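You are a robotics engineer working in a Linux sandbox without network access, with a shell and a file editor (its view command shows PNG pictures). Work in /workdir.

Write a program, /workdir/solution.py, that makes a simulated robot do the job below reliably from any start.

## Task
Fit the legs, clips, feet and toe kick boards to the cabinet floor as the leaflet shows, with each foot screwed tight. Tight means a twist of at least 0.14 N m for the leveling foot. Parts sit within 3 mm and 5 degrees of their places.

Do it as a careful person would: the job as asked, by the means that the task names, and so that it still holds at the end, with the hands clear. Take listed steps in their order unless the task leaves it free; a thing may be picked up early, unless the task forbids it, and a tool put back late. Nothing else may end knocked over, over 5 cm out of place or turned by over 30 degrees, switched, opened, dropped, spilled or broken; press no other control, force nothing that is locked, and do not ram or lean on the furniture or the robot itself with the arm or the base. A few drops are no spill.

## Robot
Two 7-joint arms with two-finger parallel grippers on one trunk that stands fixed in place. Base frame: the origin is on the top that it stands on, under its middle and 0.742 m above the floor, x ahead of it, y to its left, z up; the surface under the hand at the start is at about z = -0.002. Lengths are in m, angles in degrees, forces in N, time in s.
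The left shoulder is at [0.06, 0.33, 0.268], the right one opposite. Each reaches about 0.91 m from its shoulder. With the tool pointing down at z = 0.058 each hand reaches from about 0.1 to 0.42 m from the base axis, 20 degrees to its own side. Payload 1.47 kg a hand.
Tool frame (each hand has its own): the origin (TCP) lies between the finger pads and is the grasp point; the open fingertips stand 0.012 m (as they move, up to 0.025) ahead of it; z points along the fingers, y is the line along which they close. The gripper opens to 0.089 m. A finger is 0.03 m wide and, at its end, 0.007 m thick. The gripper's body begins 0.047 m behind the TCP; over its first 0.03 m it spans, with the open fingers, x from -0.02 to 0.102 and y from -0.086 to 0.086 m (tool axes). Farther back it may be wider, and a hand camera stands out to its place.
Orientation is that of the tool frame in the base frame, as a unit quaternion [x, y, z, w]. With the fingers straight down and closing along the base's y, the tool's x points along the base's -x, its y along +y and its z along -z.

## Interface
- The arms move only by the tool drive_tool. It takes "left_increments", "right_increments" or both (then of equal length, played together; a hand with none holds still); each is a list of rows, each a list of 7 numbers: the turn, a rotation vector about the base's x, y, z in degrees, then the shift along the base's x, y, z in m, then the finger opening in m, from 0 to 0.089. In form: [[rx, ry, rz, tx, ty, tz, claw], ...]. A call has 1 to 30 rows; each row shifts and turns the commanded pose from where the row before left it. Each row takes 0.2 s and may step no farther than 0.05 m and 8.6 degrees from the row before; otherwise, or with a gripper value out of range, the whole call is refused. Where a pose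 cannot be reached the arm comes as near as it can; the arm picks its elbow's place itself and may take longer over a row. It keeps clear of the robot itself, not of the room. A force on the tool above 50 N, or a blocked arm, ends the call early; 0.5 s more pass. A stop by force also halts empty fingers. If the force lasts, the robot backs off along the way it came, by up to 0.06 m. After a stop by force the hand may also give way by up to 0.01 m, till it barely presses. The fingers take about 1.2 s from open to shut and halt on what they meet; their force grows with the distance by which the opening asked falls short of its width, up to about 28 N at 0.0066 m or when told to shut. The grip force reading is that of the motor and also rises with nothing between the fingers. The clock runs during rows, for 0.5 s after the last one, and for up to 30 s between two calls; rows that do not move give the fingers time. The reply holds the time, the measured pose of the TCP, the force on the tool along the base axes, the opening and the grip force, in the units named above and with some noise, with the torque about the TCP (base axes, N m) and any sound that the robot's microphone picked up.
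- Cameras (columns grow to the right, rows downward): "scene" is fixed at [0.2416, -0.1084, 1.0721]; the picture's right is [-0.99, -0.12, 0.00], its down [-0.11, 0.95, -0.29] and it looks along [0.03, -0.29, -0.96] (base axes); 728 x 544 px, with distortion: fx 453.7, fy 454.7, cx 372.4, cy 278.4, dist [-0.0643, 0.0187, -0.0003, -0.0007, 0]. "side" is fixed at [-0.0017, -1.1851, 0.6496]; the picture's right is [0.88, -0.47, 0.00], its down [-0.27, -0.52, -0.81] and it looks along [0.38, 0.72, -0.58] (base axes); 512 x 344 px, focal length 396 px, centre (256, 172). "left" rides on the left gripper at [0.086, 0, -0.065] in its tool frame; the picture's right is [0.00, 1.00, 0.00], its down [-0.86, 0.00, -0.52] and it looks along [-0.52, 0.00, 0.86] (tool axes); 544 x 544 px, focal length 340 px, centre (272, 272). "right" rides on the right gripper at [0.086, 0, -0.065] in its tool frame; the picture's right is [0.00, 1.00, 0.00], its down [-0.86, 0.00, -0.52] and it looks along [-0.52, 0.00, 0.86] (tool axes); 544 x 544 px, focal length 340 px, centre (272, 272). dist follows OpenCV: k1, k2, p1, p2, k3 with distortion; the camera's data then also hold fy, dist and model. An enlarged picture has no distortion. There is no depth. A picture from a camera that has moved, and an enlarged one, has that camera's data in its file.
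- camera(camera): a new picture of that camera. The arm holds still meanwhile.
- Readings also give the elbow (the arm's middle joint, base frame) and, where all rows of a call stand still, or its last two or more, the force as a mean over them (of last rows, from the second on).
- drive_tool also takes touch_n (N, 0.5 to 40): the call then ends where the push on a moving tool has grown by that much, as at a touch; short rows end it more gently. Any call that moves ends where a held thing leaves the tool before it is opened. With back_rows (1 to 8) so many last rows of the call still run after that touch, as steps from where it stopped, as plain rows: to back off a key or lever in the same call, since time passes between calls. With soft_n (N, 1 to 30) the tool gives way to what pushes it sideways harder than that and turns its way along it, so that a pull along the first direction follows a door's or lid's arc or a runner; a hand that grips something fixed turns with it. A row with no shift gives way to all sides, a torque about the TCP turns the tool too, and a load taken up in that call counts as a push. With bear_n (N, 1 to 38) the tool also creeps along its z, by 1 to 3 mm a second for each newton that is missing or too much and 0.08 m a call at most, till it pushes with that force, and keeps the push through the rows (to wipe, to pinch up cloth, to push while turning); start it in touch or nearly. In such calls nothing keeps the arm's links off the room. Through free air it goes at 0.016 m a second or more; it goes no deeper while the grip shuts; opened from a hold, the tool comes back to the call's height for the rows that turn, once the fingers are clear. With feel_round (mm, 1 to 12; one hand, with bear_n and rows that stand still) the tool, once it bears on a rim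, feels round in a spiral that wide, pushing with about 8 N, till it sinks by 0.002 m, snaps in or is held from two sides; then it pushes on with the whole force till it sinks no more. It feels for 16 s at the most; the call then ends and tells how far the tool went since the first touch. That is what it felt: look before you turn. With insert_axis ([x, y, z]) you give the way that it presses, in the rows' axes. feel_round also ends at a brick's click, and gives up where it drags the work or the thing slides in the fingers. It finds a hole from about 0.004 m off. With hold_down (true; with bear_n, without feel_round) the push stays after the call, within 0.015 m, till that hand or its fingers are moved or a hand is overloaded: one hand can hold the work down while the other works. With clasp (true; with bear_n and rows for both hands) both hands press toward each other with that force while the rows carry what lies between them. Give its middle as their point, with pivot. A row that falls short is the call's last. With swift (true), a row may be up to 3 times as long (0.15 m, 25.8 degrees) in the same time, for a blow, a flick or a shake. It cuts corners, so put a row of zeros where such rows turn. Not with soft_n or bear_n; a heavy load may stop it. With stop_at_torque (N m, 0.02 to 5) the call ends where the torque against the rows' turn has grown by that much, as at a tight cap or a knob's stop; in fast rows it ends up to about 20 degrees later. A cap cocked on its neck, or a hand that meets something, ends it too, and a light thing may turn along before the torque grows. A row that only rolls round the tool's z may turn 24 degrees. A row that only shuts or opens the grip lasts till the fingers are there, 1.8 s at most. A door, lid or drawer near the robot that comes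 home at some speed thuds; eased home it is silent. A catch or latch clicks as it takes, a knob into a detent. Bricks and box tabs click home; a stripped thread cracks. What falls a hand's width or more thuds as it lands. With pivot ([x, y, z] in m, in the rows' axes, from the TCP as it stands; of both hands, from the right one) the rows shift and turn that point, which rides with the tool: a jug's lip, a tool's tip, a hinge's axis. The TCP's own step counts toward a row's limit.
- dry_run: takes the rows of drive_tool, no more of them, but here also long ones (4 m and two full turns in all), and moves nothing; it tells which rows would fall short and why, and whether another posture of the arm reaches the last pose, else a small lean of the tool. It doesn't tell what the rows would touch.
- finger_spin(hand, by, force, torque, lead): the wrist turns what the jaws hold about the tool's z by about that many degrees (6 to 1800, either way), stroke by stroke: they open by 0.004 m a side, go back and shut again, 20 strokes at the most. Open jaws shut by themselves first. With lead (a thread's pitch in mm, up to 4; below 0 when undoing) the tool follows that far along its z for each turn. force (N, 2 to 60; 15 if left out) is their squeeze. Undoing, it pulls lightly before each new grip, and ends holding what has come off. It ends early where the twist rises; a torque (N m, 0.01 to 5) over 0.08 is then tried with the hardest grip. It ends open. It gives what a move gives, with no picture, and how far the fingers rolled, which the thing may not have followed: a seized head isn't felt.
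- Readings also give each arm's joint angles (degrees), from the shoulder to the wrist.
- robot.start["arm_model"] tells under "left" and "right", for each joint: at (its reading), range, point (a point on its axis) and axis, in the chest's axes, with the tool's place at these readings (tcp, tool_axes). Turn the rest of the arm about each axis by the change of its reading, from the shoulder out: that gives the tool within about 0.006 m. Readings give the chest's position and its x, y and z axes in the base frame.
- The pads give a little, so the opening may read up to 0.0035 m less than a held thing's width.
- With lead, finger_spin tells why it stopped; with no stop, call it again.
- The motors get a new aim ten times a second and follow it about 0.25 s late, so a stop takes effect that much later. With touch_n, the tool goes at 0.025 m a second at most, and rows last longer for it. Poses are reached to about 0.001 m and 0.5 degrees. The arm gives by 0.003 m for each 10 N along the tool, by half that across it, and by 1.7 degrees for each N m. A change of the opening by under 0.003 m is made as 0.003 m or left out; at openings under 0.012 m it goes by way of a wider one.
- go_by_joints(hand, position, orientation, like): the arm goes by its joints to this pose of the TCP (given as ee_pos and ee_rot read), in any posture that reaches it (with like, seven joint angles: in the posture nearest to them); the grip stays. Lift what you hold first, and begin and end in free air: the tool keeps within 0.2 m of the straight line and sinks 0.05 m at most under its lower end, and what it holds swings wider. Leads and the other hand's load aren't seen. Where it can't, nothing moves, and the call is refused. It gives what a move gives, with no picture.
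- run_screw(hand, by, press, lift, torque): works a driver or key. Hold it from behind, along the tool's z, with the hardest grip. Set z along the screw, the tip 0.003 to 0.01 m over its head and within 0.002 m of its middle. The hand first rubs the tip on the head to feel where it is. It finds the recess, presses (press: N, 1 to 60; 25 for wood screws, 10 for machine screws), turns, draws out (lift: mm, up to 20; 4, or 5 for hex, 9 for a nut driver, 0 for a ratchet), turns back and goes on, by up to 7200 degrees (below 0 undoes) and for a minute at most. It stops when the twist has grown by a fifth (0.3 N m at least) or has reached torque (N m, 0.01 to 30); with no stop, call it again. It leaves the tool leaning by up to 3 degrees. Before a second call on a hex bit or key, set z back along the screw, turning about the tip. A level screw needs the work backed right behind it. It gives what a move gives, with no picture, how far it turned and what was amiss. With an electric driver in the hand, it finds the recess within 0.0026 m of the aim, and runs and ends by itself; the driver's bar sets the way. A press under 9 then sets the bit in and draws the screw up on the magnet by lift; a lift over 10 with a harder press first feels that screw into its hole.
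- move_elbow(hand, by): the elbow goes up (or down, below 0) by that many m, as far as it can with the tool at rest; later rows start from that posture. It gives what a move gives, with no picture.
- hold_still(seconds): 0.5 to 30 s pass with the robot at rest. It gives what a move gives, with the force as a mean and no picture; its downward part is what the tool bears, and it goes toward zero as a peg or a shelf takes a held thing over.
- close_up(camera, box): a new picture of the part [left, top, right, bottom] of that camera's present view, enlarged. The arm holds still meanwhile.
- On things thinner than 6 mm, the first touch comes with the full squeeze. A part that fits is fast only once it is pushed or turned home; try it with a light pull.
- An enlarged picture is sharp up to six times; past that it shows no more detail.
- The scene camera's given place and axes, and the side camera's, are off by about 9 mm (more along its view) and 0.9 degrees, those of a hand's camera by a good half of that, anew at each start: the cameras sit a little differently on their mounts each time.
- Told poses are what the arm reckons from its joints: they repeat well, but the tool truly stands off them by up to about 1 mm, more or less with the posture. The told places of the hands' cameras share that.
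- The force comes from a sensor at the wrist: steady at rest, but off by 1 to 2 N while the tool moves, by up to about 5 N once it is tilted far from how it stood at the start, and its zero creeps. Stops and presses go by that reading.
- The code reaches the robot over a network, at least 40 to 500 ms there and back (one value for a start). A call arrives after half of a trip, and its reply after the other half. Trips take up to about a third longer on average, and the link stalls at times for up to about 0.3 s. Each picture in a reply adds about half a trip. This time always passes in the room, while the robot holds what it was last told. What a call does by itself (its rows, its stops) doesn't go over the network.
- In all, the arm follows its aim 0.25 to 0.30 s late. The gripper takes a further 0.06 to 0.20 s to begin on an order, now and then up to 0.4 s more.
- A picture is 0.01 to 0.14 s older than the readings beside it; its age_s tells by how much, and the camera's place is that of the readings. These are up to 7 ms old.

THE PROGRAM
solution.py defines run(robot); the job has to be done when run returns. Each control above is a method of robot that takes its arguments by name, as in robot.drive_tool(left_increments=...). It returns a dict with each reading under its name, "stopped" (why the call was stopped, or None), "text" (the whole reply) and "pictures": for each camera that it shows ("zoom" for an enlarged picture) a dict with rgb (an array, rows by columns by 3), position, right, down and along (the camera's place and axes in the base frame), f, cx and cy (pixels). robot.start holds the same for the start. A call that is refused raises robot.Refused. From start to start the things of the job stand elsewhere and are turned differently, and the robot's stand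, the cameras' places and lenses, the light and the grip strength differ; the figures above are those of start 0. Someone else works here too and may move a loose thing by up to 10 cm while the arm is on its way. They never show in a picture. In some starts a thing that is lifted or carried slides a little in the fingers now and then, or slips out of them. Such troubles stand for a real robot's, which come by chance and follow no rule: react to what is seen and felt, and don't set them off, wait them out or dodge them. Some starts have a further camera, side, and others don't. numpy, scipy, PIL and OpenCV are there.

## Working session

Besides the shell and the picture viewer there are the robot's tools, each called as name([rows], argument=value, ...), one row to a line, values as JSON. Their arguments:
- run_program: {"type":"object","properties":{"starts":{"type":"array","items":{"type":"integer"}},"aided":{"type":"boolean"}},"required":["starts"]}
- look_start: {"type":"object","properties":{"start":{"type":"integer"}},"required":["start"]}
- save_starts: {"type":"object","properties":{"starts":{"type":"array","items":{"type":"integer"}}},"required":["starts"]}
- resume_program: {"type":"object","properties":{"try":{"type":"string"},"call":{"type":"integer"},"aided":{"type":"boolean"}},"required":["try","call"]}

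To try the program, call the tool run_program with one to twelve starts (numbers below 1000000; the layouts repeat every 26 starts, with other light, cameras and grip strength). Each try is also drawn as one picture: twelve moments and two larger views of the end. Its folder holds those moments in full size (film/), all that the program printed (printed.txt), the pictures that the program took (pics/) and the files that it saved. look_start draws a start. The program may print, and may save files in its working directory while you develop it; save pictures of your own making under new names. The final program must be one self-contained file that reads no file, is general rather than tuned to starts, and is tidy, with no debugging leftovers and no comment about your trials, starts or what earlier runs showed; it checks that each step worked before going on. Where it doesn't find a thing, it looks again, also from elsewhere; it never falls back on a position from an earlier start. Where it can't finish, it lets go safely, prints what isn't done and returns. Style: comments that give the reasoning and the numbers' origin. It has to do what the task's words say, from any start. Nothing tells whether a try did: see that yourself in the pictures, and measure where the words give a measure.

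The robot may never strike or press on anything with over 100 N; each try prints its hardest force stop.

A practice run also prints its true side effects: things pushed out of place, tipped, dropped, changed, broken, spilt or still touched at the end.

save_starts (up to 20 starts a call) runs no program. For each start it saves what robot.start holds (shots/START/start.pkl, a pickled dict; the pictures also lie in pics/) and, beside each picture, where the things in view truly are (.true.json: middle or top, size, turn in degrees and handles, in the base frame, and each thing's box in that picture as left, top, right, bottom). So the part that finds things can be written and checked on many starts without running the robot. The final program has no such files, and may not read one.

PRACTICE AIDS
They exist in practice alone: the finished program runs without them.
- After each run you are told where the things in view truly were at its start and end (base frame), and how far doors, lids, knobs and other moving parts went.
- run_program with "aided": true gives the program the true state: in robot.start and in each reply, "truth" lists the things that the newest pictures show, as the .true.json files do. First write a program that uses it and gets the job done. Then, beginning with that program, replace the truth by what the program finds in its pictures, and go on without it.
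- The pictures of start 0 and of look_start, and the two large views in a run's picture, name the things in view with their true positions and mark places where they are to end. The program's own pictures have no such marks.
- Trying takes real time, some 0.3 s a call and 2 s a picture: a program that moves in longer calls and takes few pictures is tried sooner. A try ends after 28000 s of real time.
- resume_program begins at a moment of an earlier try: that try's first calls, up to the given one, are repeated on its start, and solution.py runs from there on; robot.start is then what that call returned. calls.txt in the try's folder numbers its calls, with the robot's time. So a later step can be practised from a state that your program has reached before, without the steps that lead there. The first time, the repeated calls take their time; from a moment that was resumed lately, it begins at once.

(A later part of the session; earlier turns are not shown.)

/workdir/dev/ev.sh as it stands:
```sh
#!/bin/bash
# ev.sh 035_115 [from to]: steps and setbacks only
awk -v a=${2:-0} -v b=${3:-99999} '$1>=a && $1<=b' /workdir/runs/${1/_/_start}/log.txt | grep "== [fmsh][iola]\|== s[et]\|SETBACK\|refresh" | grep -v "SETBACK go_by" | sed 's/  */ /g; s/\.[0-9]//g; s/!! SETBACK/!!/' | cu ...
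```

run_program(starts=[298,299,300,301,302,303,304,305,306,307])

```text
start 298: the program ran to its end; ended at 602 s after 297 calls; force stops 0; side effects: none; picture: runs/049_start298/film.png
truly, at the start (base frame, m): cabinet floor middle [0.342, -0.355, 0.016], turned -83.0 degrees; cabinet leg middle [0.147, -0.269, 0.039], turned -149.0 degrees; toe kick clip middle [0.115, -0.593, 0.003], turned 12.0 degrees; cabinet leg middle [0.301, 0.075, 0.039], turned -73.0 degrees; toe kick clip middle [0.347, -0.772, 0.003], turned -12.0 degrees; cabinet leg middle [0.231, -0.043, 0.039], turned -93.0 degrees; toe kick clip middle [0.407, -0.718, 0.003], turned 7.0 degrees; cabinet leg middle [0.08, -0.141, 0.039], turned -155.0 degrees; toe kick clip middle [0.483, -0.695, 0.003], turned -10.0 degrees; toe kick board middle [0.288, -0.15, 0.046], turned 180.0 degrees; toe kick board middle [0.346, -0.53, 0.046], turned 9.0 degrees; leveling foot middle [0.179, -0.451, 0.014], turned -44.0 degrees; leveling foot middle [0.475, -0.788, 0.014], turned 90.0 degrees; leveling foot middle [0.139, -0.814, 0.014], turned 34.0 degrees; leveling foot middle [0.264, -0.768, 0.014], turned 29.0 degrees; leaflet middle [0.568, -0.106, 0.129], turned 96.0 degrees
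truly, at the end (base frame, m): cabinet floor middle [0.342, -0.354, 0.016], turned -83.0 degrees; cabinet leg middle [0.406, -0.437, 0.06], turned -83.0 degrees; toe kick clip middle [0.115, -0.593, 0.003], turned 12.0 degrees; cabinet leg middle [0.383, -0.258, 0.06], turned 7.0 degrees; toe kick clip middle [0.347, -0.772, 0.003], turned -12.0 degrees; cabinet leg middle [0.275, -0.354, 0.029], turned 59.0 degrees; toe kick clip middle [0.407, -0.718, 0.003], turned 7.0 degrees; cabinet leg middle [0.302, -0.45, 0.06], turned 97.0 degrees; toe kick clip middle [0.483, -0.695, 0.003], turned -10.0 degrees; toe kick board middle [0.288, -0.149, 0.046], turned 180.0 degrees; toe kick board middle [0.346, -0.53, 0.046], turned 9.0 degrees; leveling foot middle [0.179, -0.451, 0.014], turned -44.0 degrees; leveling foot middle [0.475, -0.788, 0.014], turned 90.0 degrees; leveling foot middle [0.139, -0.814, 0.014], turned 34.0 degrees; leveling foot middle [0.264, -0.768, 0.014], turned 29.0 degrees
Not fitted: leg (1 of them), clip (4 of them), foot (4 of them), board (2 of them).

start 299: the program ran to its end; ended at 1636 s after 744 calls; force stops 0; side effects: none; picture: runs/049_start299/film.png
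truly, at the start (base frame, m): cabinet floor middle [0.359, -0.171, 0.018], turned -84.0 degrees; cabinet leg middle [0.298, 0.096, 0.041], turned -12.0 degrees; toe kick clip middle [0.225, -0.676, 0.005], turned -22.0 degrees; cabinet leg middle [0.433, 0.06, 0.041], turned 44.0 degrees; toe kick clip middle [0.1, -0.568, 0.005], turned 86.0 degrees; cabinet leg middle [0.308, 0.157, 0.041], turned -43.0 degrees; toe kick clip middle [0.398, -0.569, 0.005], turned -87.0 degrees; cabinet leg middle [0.411, 0.119, 0.041], turned -126.0 degrees; toe kick clip middle [0.492, -0.585, 0.005], turned 15.0 degrees; toe kick board middle [0.093, 0.142, 0.043], turned -180.0 degrees; toe kick board middle [0.304, -0.388, 0.048], turned 8.0 degrees; leveling foot middle [0.493, -0.665, 0.016], turned -104.0 degrees; leveling foot middle [0.263, -0.45, 0.02], turned -169.0 degrees; leveling foot middle [0.291, -0.6, 0.016], turned 16.0 degrees; leveling foot middle [0.172, -0.499, 0.013], turned -5.0 degrees; leaflet middle [0.575, 0.026, 0.131], turned 97.0 degrees
truly, at the end (base frame, m): cabinet floor middle [0.359, -0.171, 0.018], turned -85.0 degrees; cabinet leg middle [0.42, -0.255, 0.062], turned -174.0 degrees; toe kick clip middle [0.306, -0.267, 0.044], turned -83.0 degrees; cabinet leg middle [0.403, -0.076, 0.062], turned 6.0 degrees; toe kick clip middle [0.43, -0.254, 0.045], turned 96.0 degrees; cabinet leg middle [0.299, -0.086, 0.062], turned -83.0 degrees; toe kick clip middle [0.413, -0.075, 0.044], turned 96.0 degrees; cabinet leg middle [0.316, -0.266, 0.062], turned -173.0 degrees; toe kick clip middle [0.289, -0.088, 0.044], turned -83.0 degrees; toe kick board middle [0.267, -0.182, 0.061], turned -85.0 degrees; toe kick board middle [0.453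, -0.161, 0.061], turned 95.0 degrees; leveling foot middle [0.316, -0.266, 0.101], turned -147.0 degrees; leveling foot middle [0.299, -0.086, 0.101], turned -139.0 degrees; leveling foot middle [0.42, -0.255, 0.101], turned 92.0 degrees; leveling foot middle [0.403, -0.076, 0.101], turned 93.0 degrees
All parts are fitted.

start 300: the program ran to its end; ended at 1841 s after 954 calls; force stops 0; side effects: none; picture: runs/049_start300/film.png
truly, at the start (base frame, m): cabinet floor middle [0.352, -0.035, 0.016], turned -88.0 degrees; cabinet leg middle [0.049, 0.124, 0.039], turned 10.0 degrees; toe kick clip middle [0.131, -0.418, 0.003], turned -78.0 degrees; cabinet leg middle [0.344, 0.304, 0.039], turned 158.0 degrees; toe kick clip middle [0.317, -0.422, 0.003], turned 81.0 degrees; cabinet leg middle [0.411, 0.332, 0.039], turned 21.0 degrees; toe kick clip middle [0.251, -0.504, 0.003], turned 158.0 degrees; cabinet leg middle [0.127, 0.164, 0.039], turned 86.0 degrees; toe kick clip middle [0.441, -0.516, 0.003], turned 159.0 degrees; toe kick board middle [0.33, 0.14, 0.046], turned -174.0 degrees; toe kick board middle [0.274, -0.218, 0.046], turned 4.0 degrees; leveling foot middle [0.131, -0.153, 0.014], turned -48.0 degrees; leveling foot middle [0.287, -0.322, 0.019], turned -92.0 degrees; leveling foot middle [0.385, -0.285, 0.011], turned 70.0 degrees; leveling foot middle [0.408, -0.435, 0.014], turned -63.0 degrees; board stand middle [0.329, 0.147, 0.005], turned 6.0 degrees
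truly, at the end (base frame, m): cabinet floor middle [0.353, -0.034, 0.016], turned -88.0 degrees; cabinet leg middle [0.298, 0.054, 0.06], turned 91.0 degrees; toe kick clip middle [0.287, 0.054, 0.043], turned -89.0 degrees; cabinet leg middle [0.408, -0.122, 0.06], turned 1.0 degrees; toe kick clip middle [0.294, -0.126, 0.043], turned -89.0 degrees; cabinet leg middle [0.402, 0.058, 0.06], turned 1.0 degrees; toe kick clip middle [0.419, -0.122, 0.043], turned 91.0 degrees; cabinet leg middle [0.304, -0.126, 0.06], turned -89.0 degrees; toe kick clip middle [0.412, 0.058, 0.043], turned 91.0 degrees; toe kick board middle [0.448, -0.031, 0.059], turned 92.0 degrees; toe kick board middle [0.26, -0.038, 0.059], turned -88.0 degrees; leveling foot middle [0.408, -0.122, 0.099], turned -8.0 degrees; leveling foot middle [0.402, 0.058, 0.099], turned 99.0 degrees; leveling foot middle [0.298, 0.054, 0.099], turned -180.0 degrees; leveling foot middle [0.304, -0.126, 0.099], turned 23.0 degrees
All parts are fitted.

start 301: the program ran to its end; ended at 1791 s after 864 calls; force stops 0; side effects: none; picture: runs/049_start301/film.png
truly, at the start (base frame, m): cabinet floor middle [0.288, -0.338, 0.012], turned -8.0 degrees; cabinet leg middle [0.07, -0.164, 0.035], turned -49.0 degrees; toe kick clip middle [0.116, -0.702, 0.0], turned -34.0 degrees; cabinet leg middle [0.32, -0.04, 0.035], turned 83.0 degrees; toe kick clip middle [0.37, -0.841, 0.0], turned -22.0 degrees; cabinet leg middle [0.313, 0.083, 0.035], turned 94.0 degrees; toe kick clip middle [0.395, -0.753, 0.0], turned 2.0 degrees; cabinet leg middle [0.374, -0.072, 0.035], turned -170.0 degrees; toe kick clip middle [0.058, -0.781, 0.0], turned -107.0 degrees; toe kick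 board middle [0.243, -0.046, 0.038], turned 84.0 degrees; toe kick board middle [0.233, -0.503, 0.038], turned 173.0 degrees; leveling foot middle [0.01, -0.529, 0.01], turned -167.0 degrees; leveling foot middle [0.256, -0.822, 0.01], turned 48.0 degrees; leveling foot middle [0.336, -0.643, 0.015], turned -90.0 degrees; leveling foot middle [0.408, -0.643, 0.015], turned -90.0 degrees; leaflet middle [0.582, -0.171, 0.125], turned 86.0 degrees
truly, at the end (base frame, m): cabinet floor middle [0.309, -0.35, 0.012], turned -8.0 degrees; cabinet leg middle [0.227, -0.285, 0.056], turned -9.0 degrees; toe kick clip middle [0.407, -0.301, 0.039], turned 171.0 degrees; cabinet leg middle [0.391, -0.415, 0.056], turned -99.0 degrees; toe kick clip middle [0.229, -0.275, 0.039], turned -9.0 degrees; cabinet leg middle [0.405, -0.311, 0.056], turned -98.0 degrees; toe kick clip middle [0.211, -0.399, 0.039], turned -8.0 degrees; cabinet leg middle [0.213, -0.388, 0.056], turned 171.0 degrees; toe kick clip middle [0.389, -0.425, 0.039], turned -8.0 degrees; toe kick board middle [0.322, -0.256, 0.056], turned 172.0 degrees; toe kick board middle [0.295, -0.443, 0.056], turned -8.0 degrees; leveling foot middle [0.391, -0.415, 0.095], turned -179.0 degrees; leveling foot middle [0.227, -0.285, 0.095], turned -59.0 degrees; leveling foot middle [0.213, -0.388, 0.095], turned 85.0 degrees; leveling foot middle [0.405, -0.311, 0.095], turned -92.0 degrees
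All parts are fitted.

start 302: the program ran to its end; ended at 1916 s after 900 calls; force stops 0; side effects: none; picture: runs/049_start302/film.png
truly, at the start (base frame, m): cabinet floor middle [0.298, -0.001, 0.015], turned -93.0 degrees; cabinet leg middle [0.27, 0.265, 0.038], turned -164.0 degrees; toe kick clip middle [0.093, -0.423, 0.002], turned -84.0 degrees; cabinet leg middle [0.279, 0.41, 0.038], turned 17.0 degrees; toe kick clip middle [0.24, -0.346, 0.002], turned 91.0 degrees; cabinet leg middle [0.126, 0.25, 0.038], turned 102.0 degrees; toe kick clip middle [0.231, -0.44, 0.002], turned 159.0 degrees; cabinet leg middle [0.373, 0.295, 0.038], turned 25.0 degrees; toe kick clip middle [0.351, -0.373, 0.002], turned 34.0 degrees; toe kick board middle [0.331, 0.184, 0.045], turned -178.0 degrees; toe kick board middle [0.094, 0.044, 0.04], turned -93.0 degrees; leveling foot middle [0.081, -0.227, 0.013], turned 115.0 degrees; leveling foot middle [0.388, -0.458, 0.013], turned -8.0 degrees; leveling foot middle [0.33, -0.283, 0.018], turned -96.0 degrees; leveling foot middle [0.402, -0.29, 0.018], turned -96.0 degrees; leaflet middle [0.549, -0.279, 0.128], turned -93.0 degrees
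truly, at the end (base frame, m): cabinet floor middle [0.298, -0.001, 0.015], turned -93.0 degrees; cabinet leg middle [0.252, 0.092, 0.059], turned 177.0 degrees; toe kick clip middle [0.241, 0.092, 0.041], turned -93.0 degrees; cabinet leg middle [0.344, -0.094, 0.059], turned 85.0 degrees; toe kick clip middle [0.365, 0.085, 0.041], turned 85.0 degrees; cabinet leg middle [0.24, -0.088, 0.059], turned -5.0 degrees; toe kick clip middle [0.355, -0.095, 0.041], turned 85.0 degrees; cabinet leg middle [0.355, 0.086, 0.059], turned -5.0 degrees; toe kick clip middle [0.23, -0.086, 0.041], turned 85.0 degrees; toe kick board middle [0.331, 0.184, 0.045], turned -178.0 degrees; toe kick board middle [0.094, 0.044, 0.04], turned -93.0 degrees; leveling foot middle [0.483, 0.132, 0.012], turned -150.0 degrees; leveling foot middle [0.24, -0.088, 0.098], turned 161.0 degrees; leveling foot middle [0.355, 0.086, 0.098], turned 48.0 degrees; leveling foot middle [0.344, -0.094, 0.098], turned 87.0 degrees
Not fitted: foot (1 of them), board (2 of them).

start 303: the program ran to its end; ended at 1710 s after 918 calls; force stops 0; side effects: none; picture: runs/049_start303/film.png
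truly, at the start (base frame, m): cabinet floor middle [0.297, -0.338, 0.011], turned -5.0 degrees; cabinet leg middle [0.216, -0.046, 0.034], turned 12.0 degrees; toe kick clip middle [0.446, -0.765, -0.001], turned -12.0 degrees; cabinet leg middle [0.198, -0.16, 0.034], turned -104.0 degrees; toe kick clip middle [0.276, -0.78, -0.001], turned 81.0 degrees; cabinet leg middle [0.318, -0.027, 0.034], turned -140.0 degrees; toe kick clip middle [0.368, -0.716, -0.001], turned 7.0 degrees; cabinet leg middle [0.415, -0.063, 0.034], turned -74.0 degrees; toe kick clip middle [0.294, -0.703, -0.001], turned 174.0 degrees; toe kick board middle [0.294, 0.096, 0.037], turned -26.0 degrees; toe kick board middle [0.318, -0.538, 0.042], turned -4.0 degrees; leveling foot middle [0.159, -0.726, 0.009], turned 16.0 degrees; leveling foot middle [0.074, -0.657, 0.009], turned -131.0 degrees; leveling foot middle [0.439, -0.653, 0.007], turned 74.0 degrees; leveling foot middle [0.057, -0.462, 0.009], turned -170.0 degrees; leaflet middle [0.559, -0.106, 0.125], turned 93.0 degrees
truly, at the end (base frame, m): cabinet floor middle [0.31, -0.337, 0.011], turned -5.0 degrees; cabinet leg middle [0.225, -0.277, 0.055], turned -96.0 degrees; toe kick clip middle [0.406, -0.283, 0.038], turned 175.0 degrees; cabinet leg middle [0.395, -0.398, 0.055], turned -7.0 degrees; toe kick clip middle [0.394, -0.408, 0.038], turned -7.0 degrees; cabinet leg middle [0.216, -0.381, 0.055], turned -6.0 degrees; toe kick clip middle [0.226, -0.267, 0.038], turned 174.0 degrees; cabinet leg middle [0.405, -0.294, 0.055], turned -95.0 degrees; toe kick clip middle [0.214, -0.391, 0.038], turned -6.0 degrees; toe kick board middle [0.318, -0.243, 0.055], turned 175.0 degrees; toe kick board middle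 [0.3, -0.43, 0.055], turned -5.0 degrees; leveling foot middle [0.405, -0.294, 0.095], turned 96.0 degrees; leveling foot middle [0.216, -0.381, 0.095], turned -143.0 degrees; leveling foot middle [0.225, -0.277, 0.095], turned -8.0 degrees; leveling foot middle [0.395, -0.398, 0.095], turned -7.0 degrees
All parts are fitted.

start 304: the program ran to its end; ended at 2099 s after 930 calls; force stops 0; side effects: none; picture: runs/049_start304/film.png
truly, at the start (base frame, m): cabinet floor middle [0.302, 0.002, 0.014], turned -83.0 degrees; cabinet leg middle [0.172, 0.347, 0.037], turned -51.0 degrees; toe kick clip middle [0.274, -0.447, 0.002], turned 17.0 degrees; cabinet leg middle [0.31, 0.321, 0.037], turned 92.0 degrees; toe kick clip middle [0.337, -0.395, 0.002], turned 5.0 degrees; cabinet leg middle [0.414, 0.275, 0.037], turned 96.0 degrees; toe kick clip middle [0.398, -0.476, 0.002], turned 159.0 degrees; cabinet leg middle [0.21, 0.294, 0.037], turned 81.0 degrees; toe kick clip middle [0.147, -0.439, 0.002], turned -111.0 degrees; toe kick board middle [0.278, 0.194, 0.045], turned -172.0 degrees; toe kick board middle [0.363, -0.181, 0.045], turned 11.0 degrees; leveling foot middle [0.197, -0.326, 0.012], turned -16.0 degrees; leveling foot middle [0.425, -0.264, 0.009], turned -2.0 degrees; leveling foot middle [0.139, -0.105, 0.012], turned -114.0 degrees; leveling foot middle [0.463, -0.388, 0.012], turned -36.0 degrees; leaflet middle [0.571, 0.223, 0.127], turned 95.0 degrees
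truly, at the end (base frame, m): cabinet floor middle [0.365, 0.047, 0.014], turned -83.0 degrees; cabinet leg middle [0.323, -0.049, 0.058], turned 5.0 degrees; toe kick clip middle [0.437, -0.036, 0.041], turned 95.0 degrees; cabinet leg middle [0.427, -0.037, 0.058], turned -175.0 degrees; toe kick clip middle [0.292, 0.128, 0.041], turned 97.0 degrees; cabinet leg middle [0.303, 0.13, 0.058], turned 97.0 degrees; toe kick clip middle [0.313, -0.05, 0.041], turned -85.0 degrees; cabinet leg middle [0.406, 0.142, 0.058], turned -175.0 degrees; toe kick clip middle [0.416, 0.143, 0.041], turned 95.0 degrees; toe kick board middle [0.278, 0.194, 0.045], turned -172.0 degrees; toe kick board middle [0.363, -0.181, 0.045], turned 11.0 degrees; leveling foot middle [0.427, -0.037, 0.097], turned 164.0 degrees; leveling foot middle [0.263, 0.171, 0.031], turned 111.0 degrees; leveling foot middle [0.406, 0.142, 0.097], turned 65.0 degrees; leveling foot middle [0.323, -0.049, 0.097], turned 157.0 degrees; short brown tile middle [0.223, 0.653, 0.0], turned -84.0 degrees
Not fitted: foot (1 of them), board (2 of them).

start 305: the program ran to its end; ended at 1712 s after 798 calls; force stops 0; side effects: none; picture: runs/049_start305/film.png
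truly, at the start (base frame, m): cabinet floor middle [0.249, -0.262, 0.01], turned -96.0 degrees; cabinet leg middle [0.253, 0.04, 0.033], turned -25.0 degrees; toe kick clip middle [0.102, -0.672, -0.002], turned 19.0 degrees; cabinet leg middle [0.093, -0.222, 0.033], turned 129.0 degrees; toe kick clip middle [0.18, -0.644, -0.002], turned -2.0 degrees; cabinet leg middle [0.095, -0.165, 0.033], turned -27.0 degrees; toe kick clip middle [0.317, -0.657, -0.002], turned 99.0 degrees; cabinet leg middle [0.272, 0.131, 0.033], turned -39.0 degrees; toe kick clip middle [0.19, -0.727, -0.002], turned -98.0 degrees; toe kick board middle [0.394, 0.045, 0.036], turned -96.0 degrees; toe kick board middle [0.042, -0.462, 0.036], turned 169.0 degrees; leveling foot middle [0.004, -0.65, 0.008], turned -135.0 degrees; leveling foot middle [0.015, -0.554, 0.008], turned -174.0 degrees; leveling foot middle [0.243, -0.636, 0.008], turned 85.0 degrees; leveling foot middle [0.337, -0.564, 0.013], turned -91.0 degrees; leaflet middle [0.524, -0.073, 0.123], turned 84.0 degrees
truly, at the end (base frame, m): cabinet floor middle [0.283, -0.243, 0.01], turned -95.0 degrees; cabinet leg middle [0.343, -0.158, 0.054], turned -6.0 degrees; toe kick clip middle [0.213, -0.327, 0.037], turned -97.0 degrees; cabinet leg middle [0.327, -0.338, 0.054], turned 174.0 degrees; toe kick clip middle [0.229, -0.148, 0.037], turned -97.0 degrees; cabinet leg middle [0.223, -0.328, 0.054], turned -7.0 degrees; toe kick clip middle [0.338, -0.339, 0.037], turned 84.0 degrees; cabinet leg middle [0.239, -0.149, 0.054], turned -7.0 degrees; toe kick clip middle [0.354, -0.159, 0.037], turned 84.0 degrees; toe kick board middle [0.376, -0.252, 0.054], turned 85.0 degrees; toe kick board middle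 [0.19, -0.234, 0.054], turned -95.0 degrees; leveling foot middle [0.343, -0.158, 0.094], turned -60.0 degrees; leveling foot middle [0.223, -0.328, 0.094], turned 174.0 degrees; leveling foot middle [0.239, -0.149, 0.094], turned 101.0 degrees; leveling foot middle [0.327, -0.338, 0.094], turned 3.0 degrees; foot holder middle [0.231, -0.559, 0.004], turned -91.0 degrees
All parts are fitted.

start 306: the program ran to its end; ended at 1726 s after 894 calls; force stops 0; side effects: none; picture: runs/049_start306/film.png
truly, at the start (base frame, m): cabinet floor middle [0.33, -0.058, 0.018], turned -91.0 degrees; cabinet leg middle [0.124, 0.198, 0.041], turned 84.0 degrees; toe kick clip middle [0.147, -0.451, 0.005], turned -128.0 degrees; cabinet leg middle [0.165, 0.135, 0.041], turned -150.0 degrees; toe kick clip middle [0.244, -0.433, 0.005], turned 16.0 degrees; cabinet leg middle [0.41, 0.327, 0.041], turned 92.0 degrees; toe kick clip middle [0.087, -0.076, 0.005], turned -99.0 degrees; cabinet leg middle [0.288, 0.372, 0.041], turned 174.0 degrees; toe kick clip middle [0.399, -0.501, 0.005], turned 20.0 degrees; toe kick board middle [0.3, 0.196, 0.048], turned 175.0 degrees; toe kick board middle [0.255, -0.239, 0.048], turned -7.0 degrees; leveling foot middle [0.018, -0.222, 0.016], turned 19.0 degrees; leveling foot middle [0.231, -0.526, 0.016], turned 122.0 degrees; leveling foot middle [0.346, -0.416, 0.016], turned 158.0 degrees; leveling foot middle [0.337, -0.294, 0.02], turned 2.0 degrees; leaflet middle [0.555, -0.316, 0.131], turned -91.0 degrees
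truly, at the end (base frame, m): cabinet floor middle [0.331, -0.057, 0.018], turned -91.0 degrees; cabinet leg middle [0.381, -0.149, 0.062], turned -1.0 degrees; toe kick clip middle [0.395, 0.031, 0.044], turned 88.0 degrees; cabinet leg middle [0.385, 0.032, 0.062], turned 88.0 degrees; toe kick clip middle [0.266, -0.146, 0.044], turned -93.0 degrees; cabinet leg middle [0.28, 0.034, 0.062], turned -3.0 degrees; toe kick clip middle [0.392, -0.149, 0.044], turned 89.0 degrees; cabinet leg middle [0.277, -0.146, 0.062], turned -3.0 degrees; toe kick clip middle [0.27, 0.034, 0.044], turned -93.0 degrees; toe kick board middle [0.426, -0.06, 0.061], turned 89.0 degrees; toe kick board middle [0.237, -0.055, 0.061], turned -91.0 degrees; leveling foot middle [0.385, 0.032, 0.101], turned 174.0 degrees; leveling foot middle [0.381, -0.149, 0.101], turned 26.0 degrees; leveling foot middle [0.277, -0.146, 0.101], turned 164.0 degrees; leveling foot middle [0.28, 0.034, 0.101], turned 102.0 degrees; short brown tile middle [0.201, 0.613, 0.003], turned -94.0 degrees
All parts are fitted.

start 307: the program ran to its end; ended at 1241 s after 623 calls; force stops 1, the hardest at 51 N; side effects: none; picture: runs/049_start307/film.png
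truly, at the start (base frame, m): cabinet floor middle [0.277, -0.322, 0.017], turned -7.0 degrees; cabinet leg middle [0.042, -0.224, 0.04], turned 176.0 degrees; toe kick clip middle [0.097, -0.796, 0.005], turned -23.0 degrees; cabinet leg middle [0.277, -0.089, 0.04], turned -31.0 degrees; toe kick clip middle [0.189, -0.776, 0.005], turned -14.0 degrees; cabinet leg middle [0.097, -0.082, 0.04], turned -97.0 degrees; toe kick clip middle [0.305, -0.798, 0.005], turned 27.0 degrees; cabinet leg middle [0.346, -0.072, 0.04], turned 34.0 degrees; toe kick clip middle [0.386, -0.758, 0.005], turned -4.0 degrees; toe kick board middle [0.236, 0.059, 0.043], turned 32.0 degrees; toe kick board middle [0.296, -0.527, 0.048], turned -6.0 degrees; leveling foot middle [0.046, -0.497, 0.015], turned -153.0 degrees; leveling foot middle [0.212, -0.617, 0.013], turned -119.0 degrees; leveling foot middle [0.099, -0.577, 0.015], turned -53.0 degrees; leveling foot middle [0.385, -0.622, 0.013], turned -7.0 degrees; leaflet middle [0.564, -0.169, 0.131], turned 88.0 degrees
truly, at the end (base frame, m): cabinet floor middle [0.311, -0.342, 0.017], turned -7.0 degrees; cabinet leg middle [0.393, -0.405, 0.061], turned -7.0 degrees; toe kick clip middle [0.392, -0.415, 0.044], turned -7.0 degrees; cabinet leg middle [0.406, -0.301, 0.061], turned 83.0 degrees; toe kick clip middle [0.216, -0.378, 0.104], turned -8.0 degrees; cabinet leg middle [0.215, -0.383, 0.061], turned 172.0 degrees; toe kick clip middle [0.408, -0.29, 0.044], turned 173.0 degrees; cabinet leg middle [0.228, -0.279, 0.061], turned 83.0 degrees; toe kick clip middle [0.229, -0.268, 0.044], turned 173.0 degrees; toe kick board middle [0.236, 0.059, 0.043], turned 32.0 degrees; toe kick board middle [0.296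, -0.527, 0.048], turned -6.0 degrees; leveling foot middle [0.046, -0.497, 0.015], turned -153.0 degrees; leveling foot middle [0.212, -0.617, 0.013], turned -119.0 degrees; leveling foot middle [0.099, -0.577, 0.015], turned -53.0 degrees; leveling foot middle [0.385, -0.622, 0.013], turned -7.0 degrees; foot holder middle [0.293, -0.659, 0.011], turned -92.0 degrees
Not fitted: clip (1 of them), foot (4 of them), board (2 of them).
```

```bash
cd /workdir; for s in 298 302 304 307; do echo "=== $s"; bash dev/ev.sh 049_$s | grep -A1 '!!' | grep -v '^--' | cut -c1-190 | tail -32; done
```

```text
=== 298
153 !! FORCED DROP leg [287 -214 159|94 t0]
155 !! a leg slipped out of the fingers
168 refresh 4 views; gone new leg[290 -185 11|-96 t90]
199 !! the hand has no room at the leg
200 == set_down right [297 -4 11|0 t90]
226 !! the hand has no room at the leg
227 == set_down right [297 -4 11|0 t90]
228 !! FORCED DROP leg [298 -3 161|-44 t89]
230 !! a leg slipped out of the fingers
243 refresh 4 views; gone new leg[290 29 11|18 t90]
292 !! FORCED DROP leg [279 -269 161|96 t0]
294 !! a leg slipped out of the fingers
=== 302
204 !! a clip is not where it was
217 refresh 4 views; gone clip[230 -345 -4|1 t0] new clip[197 -395 -4|7 t0]
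226 !! FORCED DROP clip [257 -103 175|159 t0]
228 !! a clip slipped out of the fingers
241 refresh 4 views; gone new clip[283 -150 14|-86 t2]
337 !! FORCED DROP foot [340 -94 224|86 t0]
339 !! a foot slipped out of the fingers
352 refresh 4 views; gone new
425 !! FORCED DROP foot [350 -214 177|34 t0]
427 !! a foot slipped out of the fingers
440 refresh 4 views; gone new foot[348 -201 17|-104 t90]
451 !! FORCED DROP foot [417 -373 158|66 t0]
453 !! a foot slipped out of the fingers
466 refresh 4 views; gone new foot[397 -373 -0|-68 t51]
704 !! a foot is not where it was
717 refresh 4 views; gone foot[473 51 17|-2 t90] new foot[479 68 17|172 t90]
734 !! a foot is not where it was
749 refresh 4 views; gone foot[472 52 17|169 t90] new foot[479 70 17|173 t90]
767 !! a foot is not where it was
782 refresh 4 views; gone foot[472 55 17|171 t90] new foot[479 73 17|166 t90]
799 !! a foot is not where it was
814 refresh 4 views; gone foot[469 128 17|86 t90] new
895 !! a foot is not where it was
=== 304
103 !! a cabinet floor is not where it was
103 == set_down left [90 111 -5|0 t0]
214 !! a clip slipped out of the fingers
227 refresh 4 views; gone new clip[200 -457 -5|175 t0]
237 !! FORCED DROP clip [412 -273 166|-46 t0]
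239 !! a clip slipped out of the fingers
252 refresh 4 views; gone foot[425 -279 -1|94 t51] new clip[341 -240 2|83 t21] foot[442 -272 -1|58 t51]
629 !! FORCED DROP foot [279 70 205|-34 t13]
631 !! a foot slipped out of the fingers
644 refresh 4 views; gone new
727 !! FORCED DROP foot [303 116 225|-132 t1]
729 !! a foot slipped out of the fingers
742 refresh 4 views; gone new foot[275 186 16|94 t90]
742 !! no foot can be found and reached
754 refresh 4 views; gone new
833 !! no foot can be found and reached
846 refresh 4 views; gone new
928 !! no foot can be found and reached
=== 307
144 !! a leg slipped out of the fingers
158 refresh 4 views; gone new leg[289 -67 13|112 t90]
168 !! FORCED DROP leg [401 -263 150|70 t6]
170 !! a leg slipped out of the fingers
183 refresh 4 views; gone new leg[414 -200 13|-52 t90]
202 !! a cabinet floor is not where it was
202 == set_down right [340 -22 -1|45 t0]
270 !! FORCED DROP leg [229 -278 163|-96 t0]
272 !! a leg slipped out of the fingers
285 refresh 4 views; gone new leg[83 -104 13|89 t90]
354 !! a clip slipped out of the fingers
368 refresh 4 views; gone new clip[189 -763 -1|-98 t0]
424 !! FORCED DROP clip [215 -389 183|-97 t0]
426 !! a clip slipped out of the fingers
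439 refresh 4 views; gone new clip[215 -378 102|-98 t3]S
443 !! a clip is not where it was
455 refresh 4 views; gone new
468 !! a clip is not seen in its place
481 refresh 4 views; gone clip[215 -378 102|-98 t3] new
532 !! no clip can be found and reached
544 refresh 4 views; gone new
621 !! a clip is not where it was
```

```bash
cd /workdir && cat dev/ev.sh dev/lg.sh dev/show.py dev/t_stuck.py dev/h_rest.py dev/h_x.py; cat dev/vt.py
```

```text
#!/bin/bash
# ev.sh 035_115 [from to]: steps and setbacks only
awk -v a=${2:-0} -v b=${3:-99999} '$1>=a && $1<=b' /workdir/runs/${1/_/_start}/log.txt | grep "== [fmsh][iola]\|== s[et]\|SETBACK\|refresh" | grep -v "SETBACK go_by" | sed 's/  */ /g; s/\.[0-9]//g; s/!! SETBACK/!!/' | cut -d' ' -f2,4- | cut -c1-${W:-140}
#!/bin/bash
# lg.sh 029_11 from to
awk -v a=$2 -v b=$3 '$1>=a && $1<=b' /workdir/runs/${1/_/_start}/log.txt | sed 's/  */ /g; s/STOP stopped in row \([0-9]*\) ([a-z]* hand): /S\1 /; s/the force on the tool change.*//; s/-0\.0 /0 /g; s/\b0\.0 /0 /g' | cut -d' ' -f2,4- | cut -c1-${W:-140}
import sys; sys.path.insert(0,'/workdir/dev')
from vt import *
import os
# show.py run:n1,n2 run:a-b ...  (env O=1 overlay, PX, C)
ims=[]
for a in sys.argv[1:]:
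    run,ns=a.split(':'); ns=range(int(ns.split('-')[0]),int(ns.split('-')[1])+1) if '-' in ns else list(map(int,ns.split(',')))
    for n,v in rv(run.replace('_','_start'),ns).items():
        if n in ns:
            v.camera.error=v.rec['error']; im=draw(v,v.S.things if os.environ.get('O') else []); cv2.putText(im,f'{run}:{n}',(10,50),0,1.6,(0,255,255),4); ims.append(im)
if os.path.exists('/workdir/v/a.jpg'): os.remove('/workdir/v/a.jpg')
sheet(ims,min(len(ims),int(os.environ.get('C',3))),int(os.environ.get('PX',450)))
import sys; sys.path.insert(0,'/workdir/dev')
from t_plan import *
def restore(run,n=None):
    S,M,P=setup(run); V=pickle.load(open(f'/workdir/runs/{run}/views.pkl','rb')); r=V[-1] if n is None else next(v for v in V if v['n']>=n)
    S.things=[Thing(KK[a],p) for a,p,s in r['things']]; S.floor=S.things[0]
    for t,(a,p,s),h in zip(S.things,r['things'],r['home']):
        t.home=h
        if s: t.seat=min(SEATS[t.kind],key=lambda q:norm((S.floor.pose@q)[:2,3]-p[:2,3]))
    return S,M,P
def why(S,M,P,t):
    k=t.kind; R=[]
    for i,g in enumerate(GRIPS[k]):
        for sp in np.arange(0,360,360/k.spins):
            T=t.pose@turn('z',sp)@g.tool; b=g.balls(); c=apply(T[None],b[:,:3])
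            if abs(T[2,1])>.14 or T[2,2]>-.5: continue
            a1=clearance(c,b[:,3],COLUMNS)[0]-SELF_ROOM; a2=clearance(c,b[:,3],S.obstacles(t))[0]-HAND_ROOM
            o=min((o for o in S.things if o is not t),key=lambda o:clearance(c,b[:,3],o.blocks())[0])
            rr=[max(M.room(a,p,b,S.obstacles(t))) if len(p:=a.postures(T)) else -99 for a in M.arms] if min(a1,a2)>-15 else [-99,-99]
            R.append((max(rr),i,sp,a1,a2,rr,o.kind.name))
    for r in sorted(R,reverse=True)[:6]: g=GRIPS[k][r[1]]; print('g%d spin %d col %.1f blocks %.1f'%r[1:5],r[6],np.round(r[5],1),'fits',g.fits,'w',g.width,g.tool[:3,3],g.tool[:3,2])
    print([(a.name,[i for i,q in enumerate(GRIPS[k]) if q is g]) for a,g in P.takes(t,t.pose,GRIPS[k])])
    for f in P.direct,P.detour,P.towing,P.clearing:
        t0=time.time(); p=f(t); print(f.__name__,'%.0fs'%(time.time()-t0),p and (p.thing.kind.name,p.arm.name,p.goal[:3,3],p.goal[2,:3]))
if __name__=='__main__':
    S,M,P=restore(sys.argv[1],int(sys.argv[4]) if len(sys.argv)>4 else None); x,y=map(int,sys.argv[2:4])
    why(S,M,P,min(S.things[1:],key=lambda t:norm(t.middle()[:2]-[x,y])))
def _restore(J,run,n):
    "state of a logged run as of its last picture up to call n"
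    V=[r for r in pickle.load(open(f'/workdir/runs/{run}/views.pkl','rb')) if r['n']<=n]; S,W=J.scene,J.watcher
    KK={k.name:k for k in (FLOOR,LEG,CLIP,FOOT,BOARD,HOLDER,STAND,LEAFLET)}; A={a.name:a for a in J.mover.arms}; W.cameras={}
    i=next(i for i,r in enumerate(V) if len(r['things'])>1); last=V[-1]; ov=[]
    for r in V[:i]:
        pic=dict(r['pic'],rgb=cv2.imdecode(r['png'],1)); a=A[r['arm']]
        if a not in W.cameras:
            W.cameras[a]=Camera(pic,r['tool']); L=[l for l in open(f'/workdir/runs/{run}/log.txt') if ' table ' in l][0].split('table')[1].replace(';','').split()
            W.cameras[a].error=moved(np.eye(4),np.float64(L[1:7] if a.name=='right' else L[7:13]))
        ov.append(View(pic,W.cameras[a],r['balls']))
    S.things=[Thing(KK[k],p) for k,p,s in V[i]['things']]; S.floor=S.things[0]; S.table=last['table']; S.mat=W.map_mat(ov)
    S.things=[Thing(KK[a],p) for a,p,s in last['things']]; S.floor=S.things[0]; S.table=last['table']; S.unseen=[box(600,800,0,275,740,860)]; J.surveyed=J.made_room=True
    for t,(a,p,s),h in zip(S.things,last['things'],last['home']):
        t.home=h
        if s: t.seat=min(SEATS[t.kind],key=lambda q:norm((S.floor.pose@q)[:2,3]-p[:2,3]))
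    for a in A.values(): a.opening=a.width
def _resumed(robot,run,n):
    robot.start['pictures']=pickle.load(open('/workdir/shots/0/start.pkl','rb'))['pictures']
    J=Job(robot); _restore(J,run,n); return J
def _run(robot):
    J=_resumed(robot,_RUN,_N); J.mover.busy=J.mover.arms[_ARM]
    for t in J.scene.things: t.sure=1.5
    la=J.watcher.look_again
    J.watcher.look_again=lambda p: la(np.r_[J.mover.busy.tool[:2,3],J.scene.table] if p is None else p)
    J.persevere(); J.retire(); print(J.missing())
_RUN,_N,_ARM='041_start217',824,1
import sys,pickle,time,glob; sys.path.insert(0,'/workdir/dev')
from sol import *
import sol
np.set_printoptions(precision=2,suppress=True,linewidth=170)
KN={'floor':FLOOR,'leg':LEG,'clip':CLIP,'foot':FOOT,'board':BOARD,'holder':HOLDER,'stand':STAND,'leaflet':LEAFLET}
def tpose(t):
    k=KN.get(t['name'].split()[-1])
    if k is None: return None,None
    T=shift(*1000*np.array(t['centre']))@turn('z',t['yaw']-(90 if k is CLIP else 0))@shift(*-k.middle)
    return k,T
def robot_balls(v):
    B=[]
    for a in (Arm('right',-1),Arm('left',1)):
        c,r=a.shells(a.frames(v['joints'][a.name])); h=hand_balls(v['width'][a.name])
        B+=[np.c_[c[0],r],np.c_[apply(v['tool'][a.name],h[:,:3]),h[:,3]]]
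    return np.vstack(B)
def load(n):
    f=glob.glob(f'/workdir/runs/01[01]_start{n}/survey.pkl')[0]; V,t0=pickle.load(open(f,'rb')); cams={}; views=[]; truth={}
    for v in V:
        if v['arm'] not in cams: cams[v['arm']]=Camera(v['pic'],v['tool'][v['arm']])
        w=View(v['pic'],cams[v['arm']],robot_balls(v)); w.rgb=v['pic']['rgb']; w.raw=v; views.append(w)
        for t in v['truth']: truth[t['name'],tuple(np.round(t['centre'],2))]=t
    return views,cams,list(truth.values())
def draw(view,things,blocks=(),sc=2,crop=None,size=None):
    im=cv2.resize(view.rgb[...,::-1].copy(),None,fx=sc,fy=sc,interpolation=cv2.INTER_CUBIC)
    for t in things:
        P,_=view.outline(t.kind,t.pose,[b for o in things if o is not t for b in o.blocks()]+list(blocks))
        for p in (view.project(P)[0] if len(P) else ()): cv2.circle(im,tuple(int(x*16) for x in (p+.5)*sc-.5),16,(0,0,255),-1,cv2.LINE_AA,4)
    if crop is not None:
        p,d=view.project(np.array(crop)); r=int(size*view.f/d*sc/2)
        im=cv2.getRectSubPix(im,(2*r,2*r),tuple(map(float,p*sc)))
    return im
def sheet(ims,cols,px,name='/workdir/v/a.jpg'):
    ims=[cv2.resize(i,(px,px),interpolation=cv2.INTER_AREA) for i in ims]; ims+=[ims[0]*0]*(-len(ims)%cols)
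    cv2.imwrite(name,np.vstack([np.hstack(ims[i:i+cols]) for i in range(0,len(ims),cols)]))
AREA=((-70,-950),(560,560))
KK={k.name:k for k in KN.values()}
def ld(n):
    views,cams,truth=load(n)
    th,err=pickle.load(open(f'/tmp/fit{n}.pkl','rb'))
    for k,c in cams.items(): c.error=err[k]
    [v.mark_robot() for v in views]
    S=Scene(); S.unseen=[]; S.things=[Thing(KK[a],p) for a,p in th]; S.floor=S.things[0]; S.table=S.floor.pose[2,3]
    return views,S,truth
_MC={}
def rv(run,ns=None):
    "views of a logged run: dict n -> View with .rec, .S (scene), .held"
    V=pickle.load(open(glob.glob(f'/workdir/runs/{run}/views.pkl')[0],'rb')); cams={}; out={}
    for i,r in enumerate(V):
        if ns is not None and r['n'] not in ns and i>3 and r['arm'] in cams and len(cams[r['arm']].mats)>2 : continue
        pic=dict(r['pic'],rgb=cv2.imdecode(r['png'],1))
        if r['arm'] not in cams: cams[r['arm']]=Camera(pic,r['tool'])
        c=cams[r['arm']]; c.error=r['error']
        v=View(pic,c,r['balls']); v.rgb=pic['rgb']; v.rec=r
        S=v.S=Scene(); S.unseen=[]; S.table=r['table']; S.things=[Thing(KK[a],p) for a,p,s in r['things']]; S.floor=S.things[0] if S.things else None
        v.held=None
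        if r['held'] is not None: v.held=S.things[r['held']]; v.held.pose=r['tool']@r['hold']
        out[r['n']]=v
    return out
def ldany(n):
    if str(n).isdigit():
        views,S,_=ld(int(n))
    else:
        V=list(rv(n,range(125)).values()); i=next(i for i,v in enumerate(V) if len(v.S.things)>1); views,S=V[:i],V[i].S
    S.unseen=[box(600,800,0,275,740,860)]
    return views,S
```

```bash
cd /workdir && tail -32 runs/049_start298/log.txt | cut -c1-220
```

```text
 266  539.9    r go  [221.3 -4.5 168.0|179.8 t45.2] F 0.0 0.3 0.6 T0.03 w46.0 
 268  541.1   confirm leg True m0.64 step 0.9 -0.5 0.0 0.0 0.0 0.0 
 269  546.6    r d22(0.2 1.3 -0.2 -105.3) to5 [223.8 -4.2 62.4|-179.6 t44.9] F 0.1 0.4 0.6 T0.05 w46.0 
 270  546.6   confirm leg True m0.63 step 0.1 -0.1 0.0 -0.0 0.0 0.0 
 271  549.2    r d8(-0.3 -1.1 -0.6 -34.5) to5 [223.0 -4.9 27.4|179.9 t44.8] F -0.2 0.2 0.8 T0.04 w46.0 
 272  550.7    r d1(0.0 0.0 0.0 0.0)  [223.0 -4.9 27.6|179.9 t44.8] F -0.2 0.4 0.8 T0.04 w29.9 
 273  553.0    r d8(0.0 0.0 0.0 140.0)  [222.8 -4.8 167.8|179.9 t44.8] F 0.1 0.3 0.2 T0.04 w29.9 
 274  555.8    r go  [221.0 -4.3 192.1|90.2 t44.6] F 0.1 0.2 0.0 T0.02 w29.9 
 275  558.4    r go  [216.3 -3.6 219.4|0.1 t45.0] F -0.1 0.0 0.2 T0.01 w29.9 
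 277  559.6   hold m0.61 slid 0.1 step -0.0 0.1 -0.0 0.0 
 277  559.6 == set_down right [200.0 -4.3 -3.3|0.0 t0.0]
 278  561.1    r go  [216.3 -3.6 219.3|0.2 t44.9] F -0.1 0.1 0.1 T0.02 w29.9 
 280  568.8    r d29(-0.3 -0.1 -0.6 -140.4) to4 [216.1 -3.9 79.8|-0.2 t44.9] F 0.2 0.1 0.1 T0.03 w29.9 
 281  571.0    r d16(0.3 0.1 -0.3 -23.9) to2.5 [216.4 -4.0 71.8|-0.2 t45.0] F 0.0 0.0 1.0 T0.05 w29.9 STOP stopped in row 8 (right hand): the force on the tool changed
 282  572.3    r d1(0.0 0.0 0.0 0.0)  [216.4 -3.9 71.7|-0.2 t44.9] F -0.1 0.2 0.7 T0.04 w46.5 
 283  574.2    r d6(0.3 -0.2 -0.3 147.2)  [215.6 -4.9 218.8|0.1 t45.0] F 0.1 0.2 0.4 T0.03 w46.5 
 283  574.2 == fit_part right leg[200.0 -4.3 -3.3|0.0 t0.0] g0 [90.0 52.3 21.0|0.0 t0.0]
 284  576.1    r go  [200.3 -3.8 211.8|0.2 t0.2] F 0.0 0.2 0.5 T-0.01 w46.5 
 286  577.3   confirm leg True m0.42 step 0.8 0.7 0.0 -0.0 0.0 -0.5 
 287  582.4    r d20(-0.7 0.3 0.4 -96.4) to5 [200.0 -4.0 115.6|-0.6 t0.1] F 0.1 0.3 0.6 T-0.01 w46.5 
 288  582.4   confirm leg True m0.41 step -0.1 -0.1 0.0 -0.0 0.0 -0.1 
 289  585.4    r d10(-0.0 0.8 0.3 -44.4) to5 [200.7 -4.5 70.7|-0.6 t0.2] F 0.2 0.2 0.6 T0.00 w46.5 
 290  586.9    r d1(0.0 0.0 0.0 0.0)  [200.9 -4.3 71.0|-0.7 t0.3] F -0.2 -0.1 1.0 T-0.01 w29.9 
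 291  589.2    r d8(0.0 0.0 0.0 140.0)  [200.7 -4.4 210.7|-0.6 t0.3] F -0.1 0.0 -0.1 T0.00 w29.9 
 292  593.1    r go  [279.3 -269.6 235.4|96.3 t0.3] F 0.0 0.4 0.1 T-0.01 w29.9 
 292  593.1 !! SETBACK FORCED DROP leg [279.4 -269.9 161.0|96.3 t0.3]
 293  594.4    r d3(-5.1 -0.2 -3.5 -0.3)  [279.8 -273.9 235.5|91.4 t5.9] F -0.1 0.0 0.4 T-0.02 w55.2  heard: thud
 294  596.3    r d1(0.0 0.0 0.0 0.0)  [279.5 -273.8 235.5|91.2 t5.8] F -0.1 0.1 0.5 T-0.01 w0.0 
 294  596.3 !! SETBACK a leg slipped out of the fingers
 295  597.6    r d1(0.0 0.0 0.0 0.0)  [279.5 -273.8 235.4|91.2 t5.8] F -0.2 0.1 0.6 T-0.01 w16.1 
 296  600.6    r go  [27.0 -701.7 361.6|-94.9 t0.1] F 0.0 0.2 0.4 T-0.01 w16.1 
 297  601.8 end real 902 cpu 128
```

```bash
cd /workdir && W=170 bash dev/lg.sh 049_298 168 228 | grep -v ' r go' | head -60; bash dev/ev.sh 049_298 228 266
```

```text
168 confirm cabinet floor True m0.76 step 0.5 0 0 0 0 0 
168 confirm board True m0.62 step 0.1 0.1 0 0 0 0 
168 confirm leg True m0.52 step 0 -0.1 -0.7 0 0 -0.5 
168 confirm leg True m0.59 step 0.1 0 -0.1 0 0 -0.1 
168 confirm leg True m0.45 step 0.1 0.3 0.3 0 0 -0.4 
168 confirm foot True m0.61 step 0.4 -0.4 0 0 0 0 
168 confirm leg False m0.01 step 0 0 0 0 0 0 
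168 refresh 4 views; gone new leg[290.4 -185.1 11.7|-96.8 t90.0]
171 == move_aside right leg[290.4 -185.1 11.7|-96.8 t90.0] g61 [297.5 -4.3 11.7|0 t90.0]
172 r d1(0 0 0 0.0) [255.9 -181.9 208.7|174.3 t21.9] F 0.1 0 0.2 T-0.01 w88.8 
176 confirm leg True m0.54 step 0.7 -0.3 0 0 0 0.1 
177 r d24(0 0.5 -0.4 -116.3) to5 [332.8 -189.2 50.2|-95.6 t0.1] F 0 0.1 0.3 T-0.01 w88.8 
178 confirm leg True m0.42 step 0.2 0.2 0 0 0 0 
179 r d6(-0.1 0.8 -0.2 -24.8) to5 [334.2 -189.6 25.6|-95.6 t0.0] F 0 0 0.4 T-0.01 w88.8 
180 r d1(0 0 0 0.0) [333.9 -189.8 25.4|-95.6 t0.2] F -0.2 -0.1 1.0 T-0.02 w84.9 
181 r d8(0 0 0 140.0) [333.4 -189.9 165.5|-95.6 t0.2] F 0.2 0 0 T-0.01 w84.9 
184 hold m0.58 slid 0.9 step -0.6 -0.4 -0.6 0 
184 == set_down right [297.5 -4.3 11.7|0 t90.0]
187 r d29(-0.2 -0.4 -0.1 -140.2) to4 [339.3 -5.0 33.3|-90.2 t0.3] F -0.2 0.1 0 T0.00 w84.9 
188 r d16(0.2 0.3 0.1 -23.5) to2.5 [339.8 -4.4 25.5|-90.2 t0.2] F -0.2 0 0.6 T-0.01 w84.9 S8 
189 r d1(0 0 0 0.0) [339.8 -4.4 25.4|-90.2 t0.2] F -0.2 0.1 0.3 T-0.01 w88.8 
190 r d6(0.2 -0.2 -0.5 147.4) [338.8 -5.4 174.2|-90.2 t0.1] F 0 0.1 0.3 T-0.01 w88.8 
190 == move_aside right leg[297.5 -4.3 11.7|-90.0 t90.0] g11 [157.5 -4.3 11.7|0 t90.0]
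191 r d1(0 0 0 0.0) [338.8 -5.6 173.3|-90.2 t0.2] F -0.1 0 0.3 T-0.01 w46.5 
194 confirm leg True m0.54 step -0.6 1.2 0 0 0 -0.3 
195 r d24(-0.1 -0.6 0.7 -118.0) to5 [340.1 -4.1 60.6|-0.2 t0.1] F -0.4 0.1 0.4 T-0.01 w46.5 
196 confirm leg True m0.56 step 0 0.1 0 0 0 0.1 
197 r d6(-0.1 -0.7 0.8 -22.4) to5 [339.2 -3.8 38.2|-0.2 t0.1] F -0.1 0.1 0.3 T-0.01 w46.5 
198 r d1(0 0 0 0.0) [339.1 -3.3 38.3|-0.2 t0.1] F -0.3 0.3 0.2 T0.00 w29.9 
199 r d8(0 0 0 140.0) [338.7 -3.5 178.4|-0.2 t0.1] F -0.2 0 -0.3 T0.00 w29.9 
199 !! SETBACK the hand has no room at the leg
200 r d1(0 0 0 9.8) [339.3 -3.6 187.9|-0.2 t0.1] F 0 0.2 -0.1 T-0.02 w29.9 
200 == set_down right [297.5 -4.3 11.7|0 t90.0]
203 r d29(0.2 -0.3 -0.2 -140.2) to4 [340.3 -4.2 46.7|0.3 t0.1] F -0.1 0 0 T0.00 w29.9 
204 r d16(-0.3 -0.3 -0.1 -23.6) to2.5 [340.3 -3.7 38.3|0.3 t0.0] F -0.2 0.1 0.8 T-0.01 w29.9 S8 
205 r d1(0 0 0 0.0) [340.3 -3.7 38.2|0.3 t0.0] F -0.3 0.1 0.6 T-0.01 w46.0 
206 r d6(-0.3 -0.3 -0.6 148.0) [338.9 -5.7 186.8|-0.2 t0.3] F -0.1 0.3 0.3 T-0.01 w46.0 
218 confirm cabinet floor True m0.73 step 0.9 -0.7 0 0 0 0.2 
218 confirm board True m0.51 step 0.3 -0.5 0 0 0 0.1 
218 confirm leg True m0.48 step 0.1 -0.3 -0.4 0 0 0.3 
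218 confirm leg True m0.65 step 1.1 0.1 0 0 0 0.4 
218 refresh 4 views; gone new
218 == move_aside right leg[298.6 -4.2 11.7|-3.9 t90.0] g11 [157.5 -4.3 11.7|0 t90.0]
221 confirm leg True m0.54 step -0.2 0.4 0 0 0 -0.1 
222 r d24(-0.4 0.1 0.4 -118.1) to5 [341.2 -3.7 60.2|0.1 t0.2] F 0.1 0 0.4 T0.01 w46.0 
223 confirm leg True m0.58 step -0.1 0 0 0 0 0.1 
224 r d6(0.2 -0.4 0.2 -22.0) to5 [340.8 -3.9 38.8|0.2 t0.2] F 0 -0.1 0.3 T0.00 w46.0 
225 r d1(0 0 0 0.0) [340.7 -3.9 38.8|0.1 t0.2] F -0.1 -0.1 0.8 T0.00 w29.9 
226 r d8(0 0 0 140.0) [341.0 -3.7 178.8|0.1 t0.3] F -0.3 0 -0.1 T-0.01 w29.9 
226 !! SETBACK the hand has no room at the leg
227 r d1(0 0 0 9.6) [340.7 -3.5 188.6|0.1 t0.3] F 0.1 0.2 0.2 T-0.01 w29.9 
227 == set_down right [297.5 -4.3 11.7|0 t90.0]
228 !! SETBACK FORCED DROP leg [298.3 -3.9 161.7|-44.9 t89.8]
228 !! FORCED DROP leg [298 -3 161|-44 t89]
230 !! a leg slipped out of the fingers
243 refresh 4 views; gone new leg[290 29 11|18 t90]
246 == move_aside right leg[290 29 11|18 t90] g11 [147 -4 11|0 t90]
258 == set_down right [147 -4 11|0 t90]
264 == move_aside right leg[147 -4 11|0 t90] g8 [200 -4 -3|0 t0]
```

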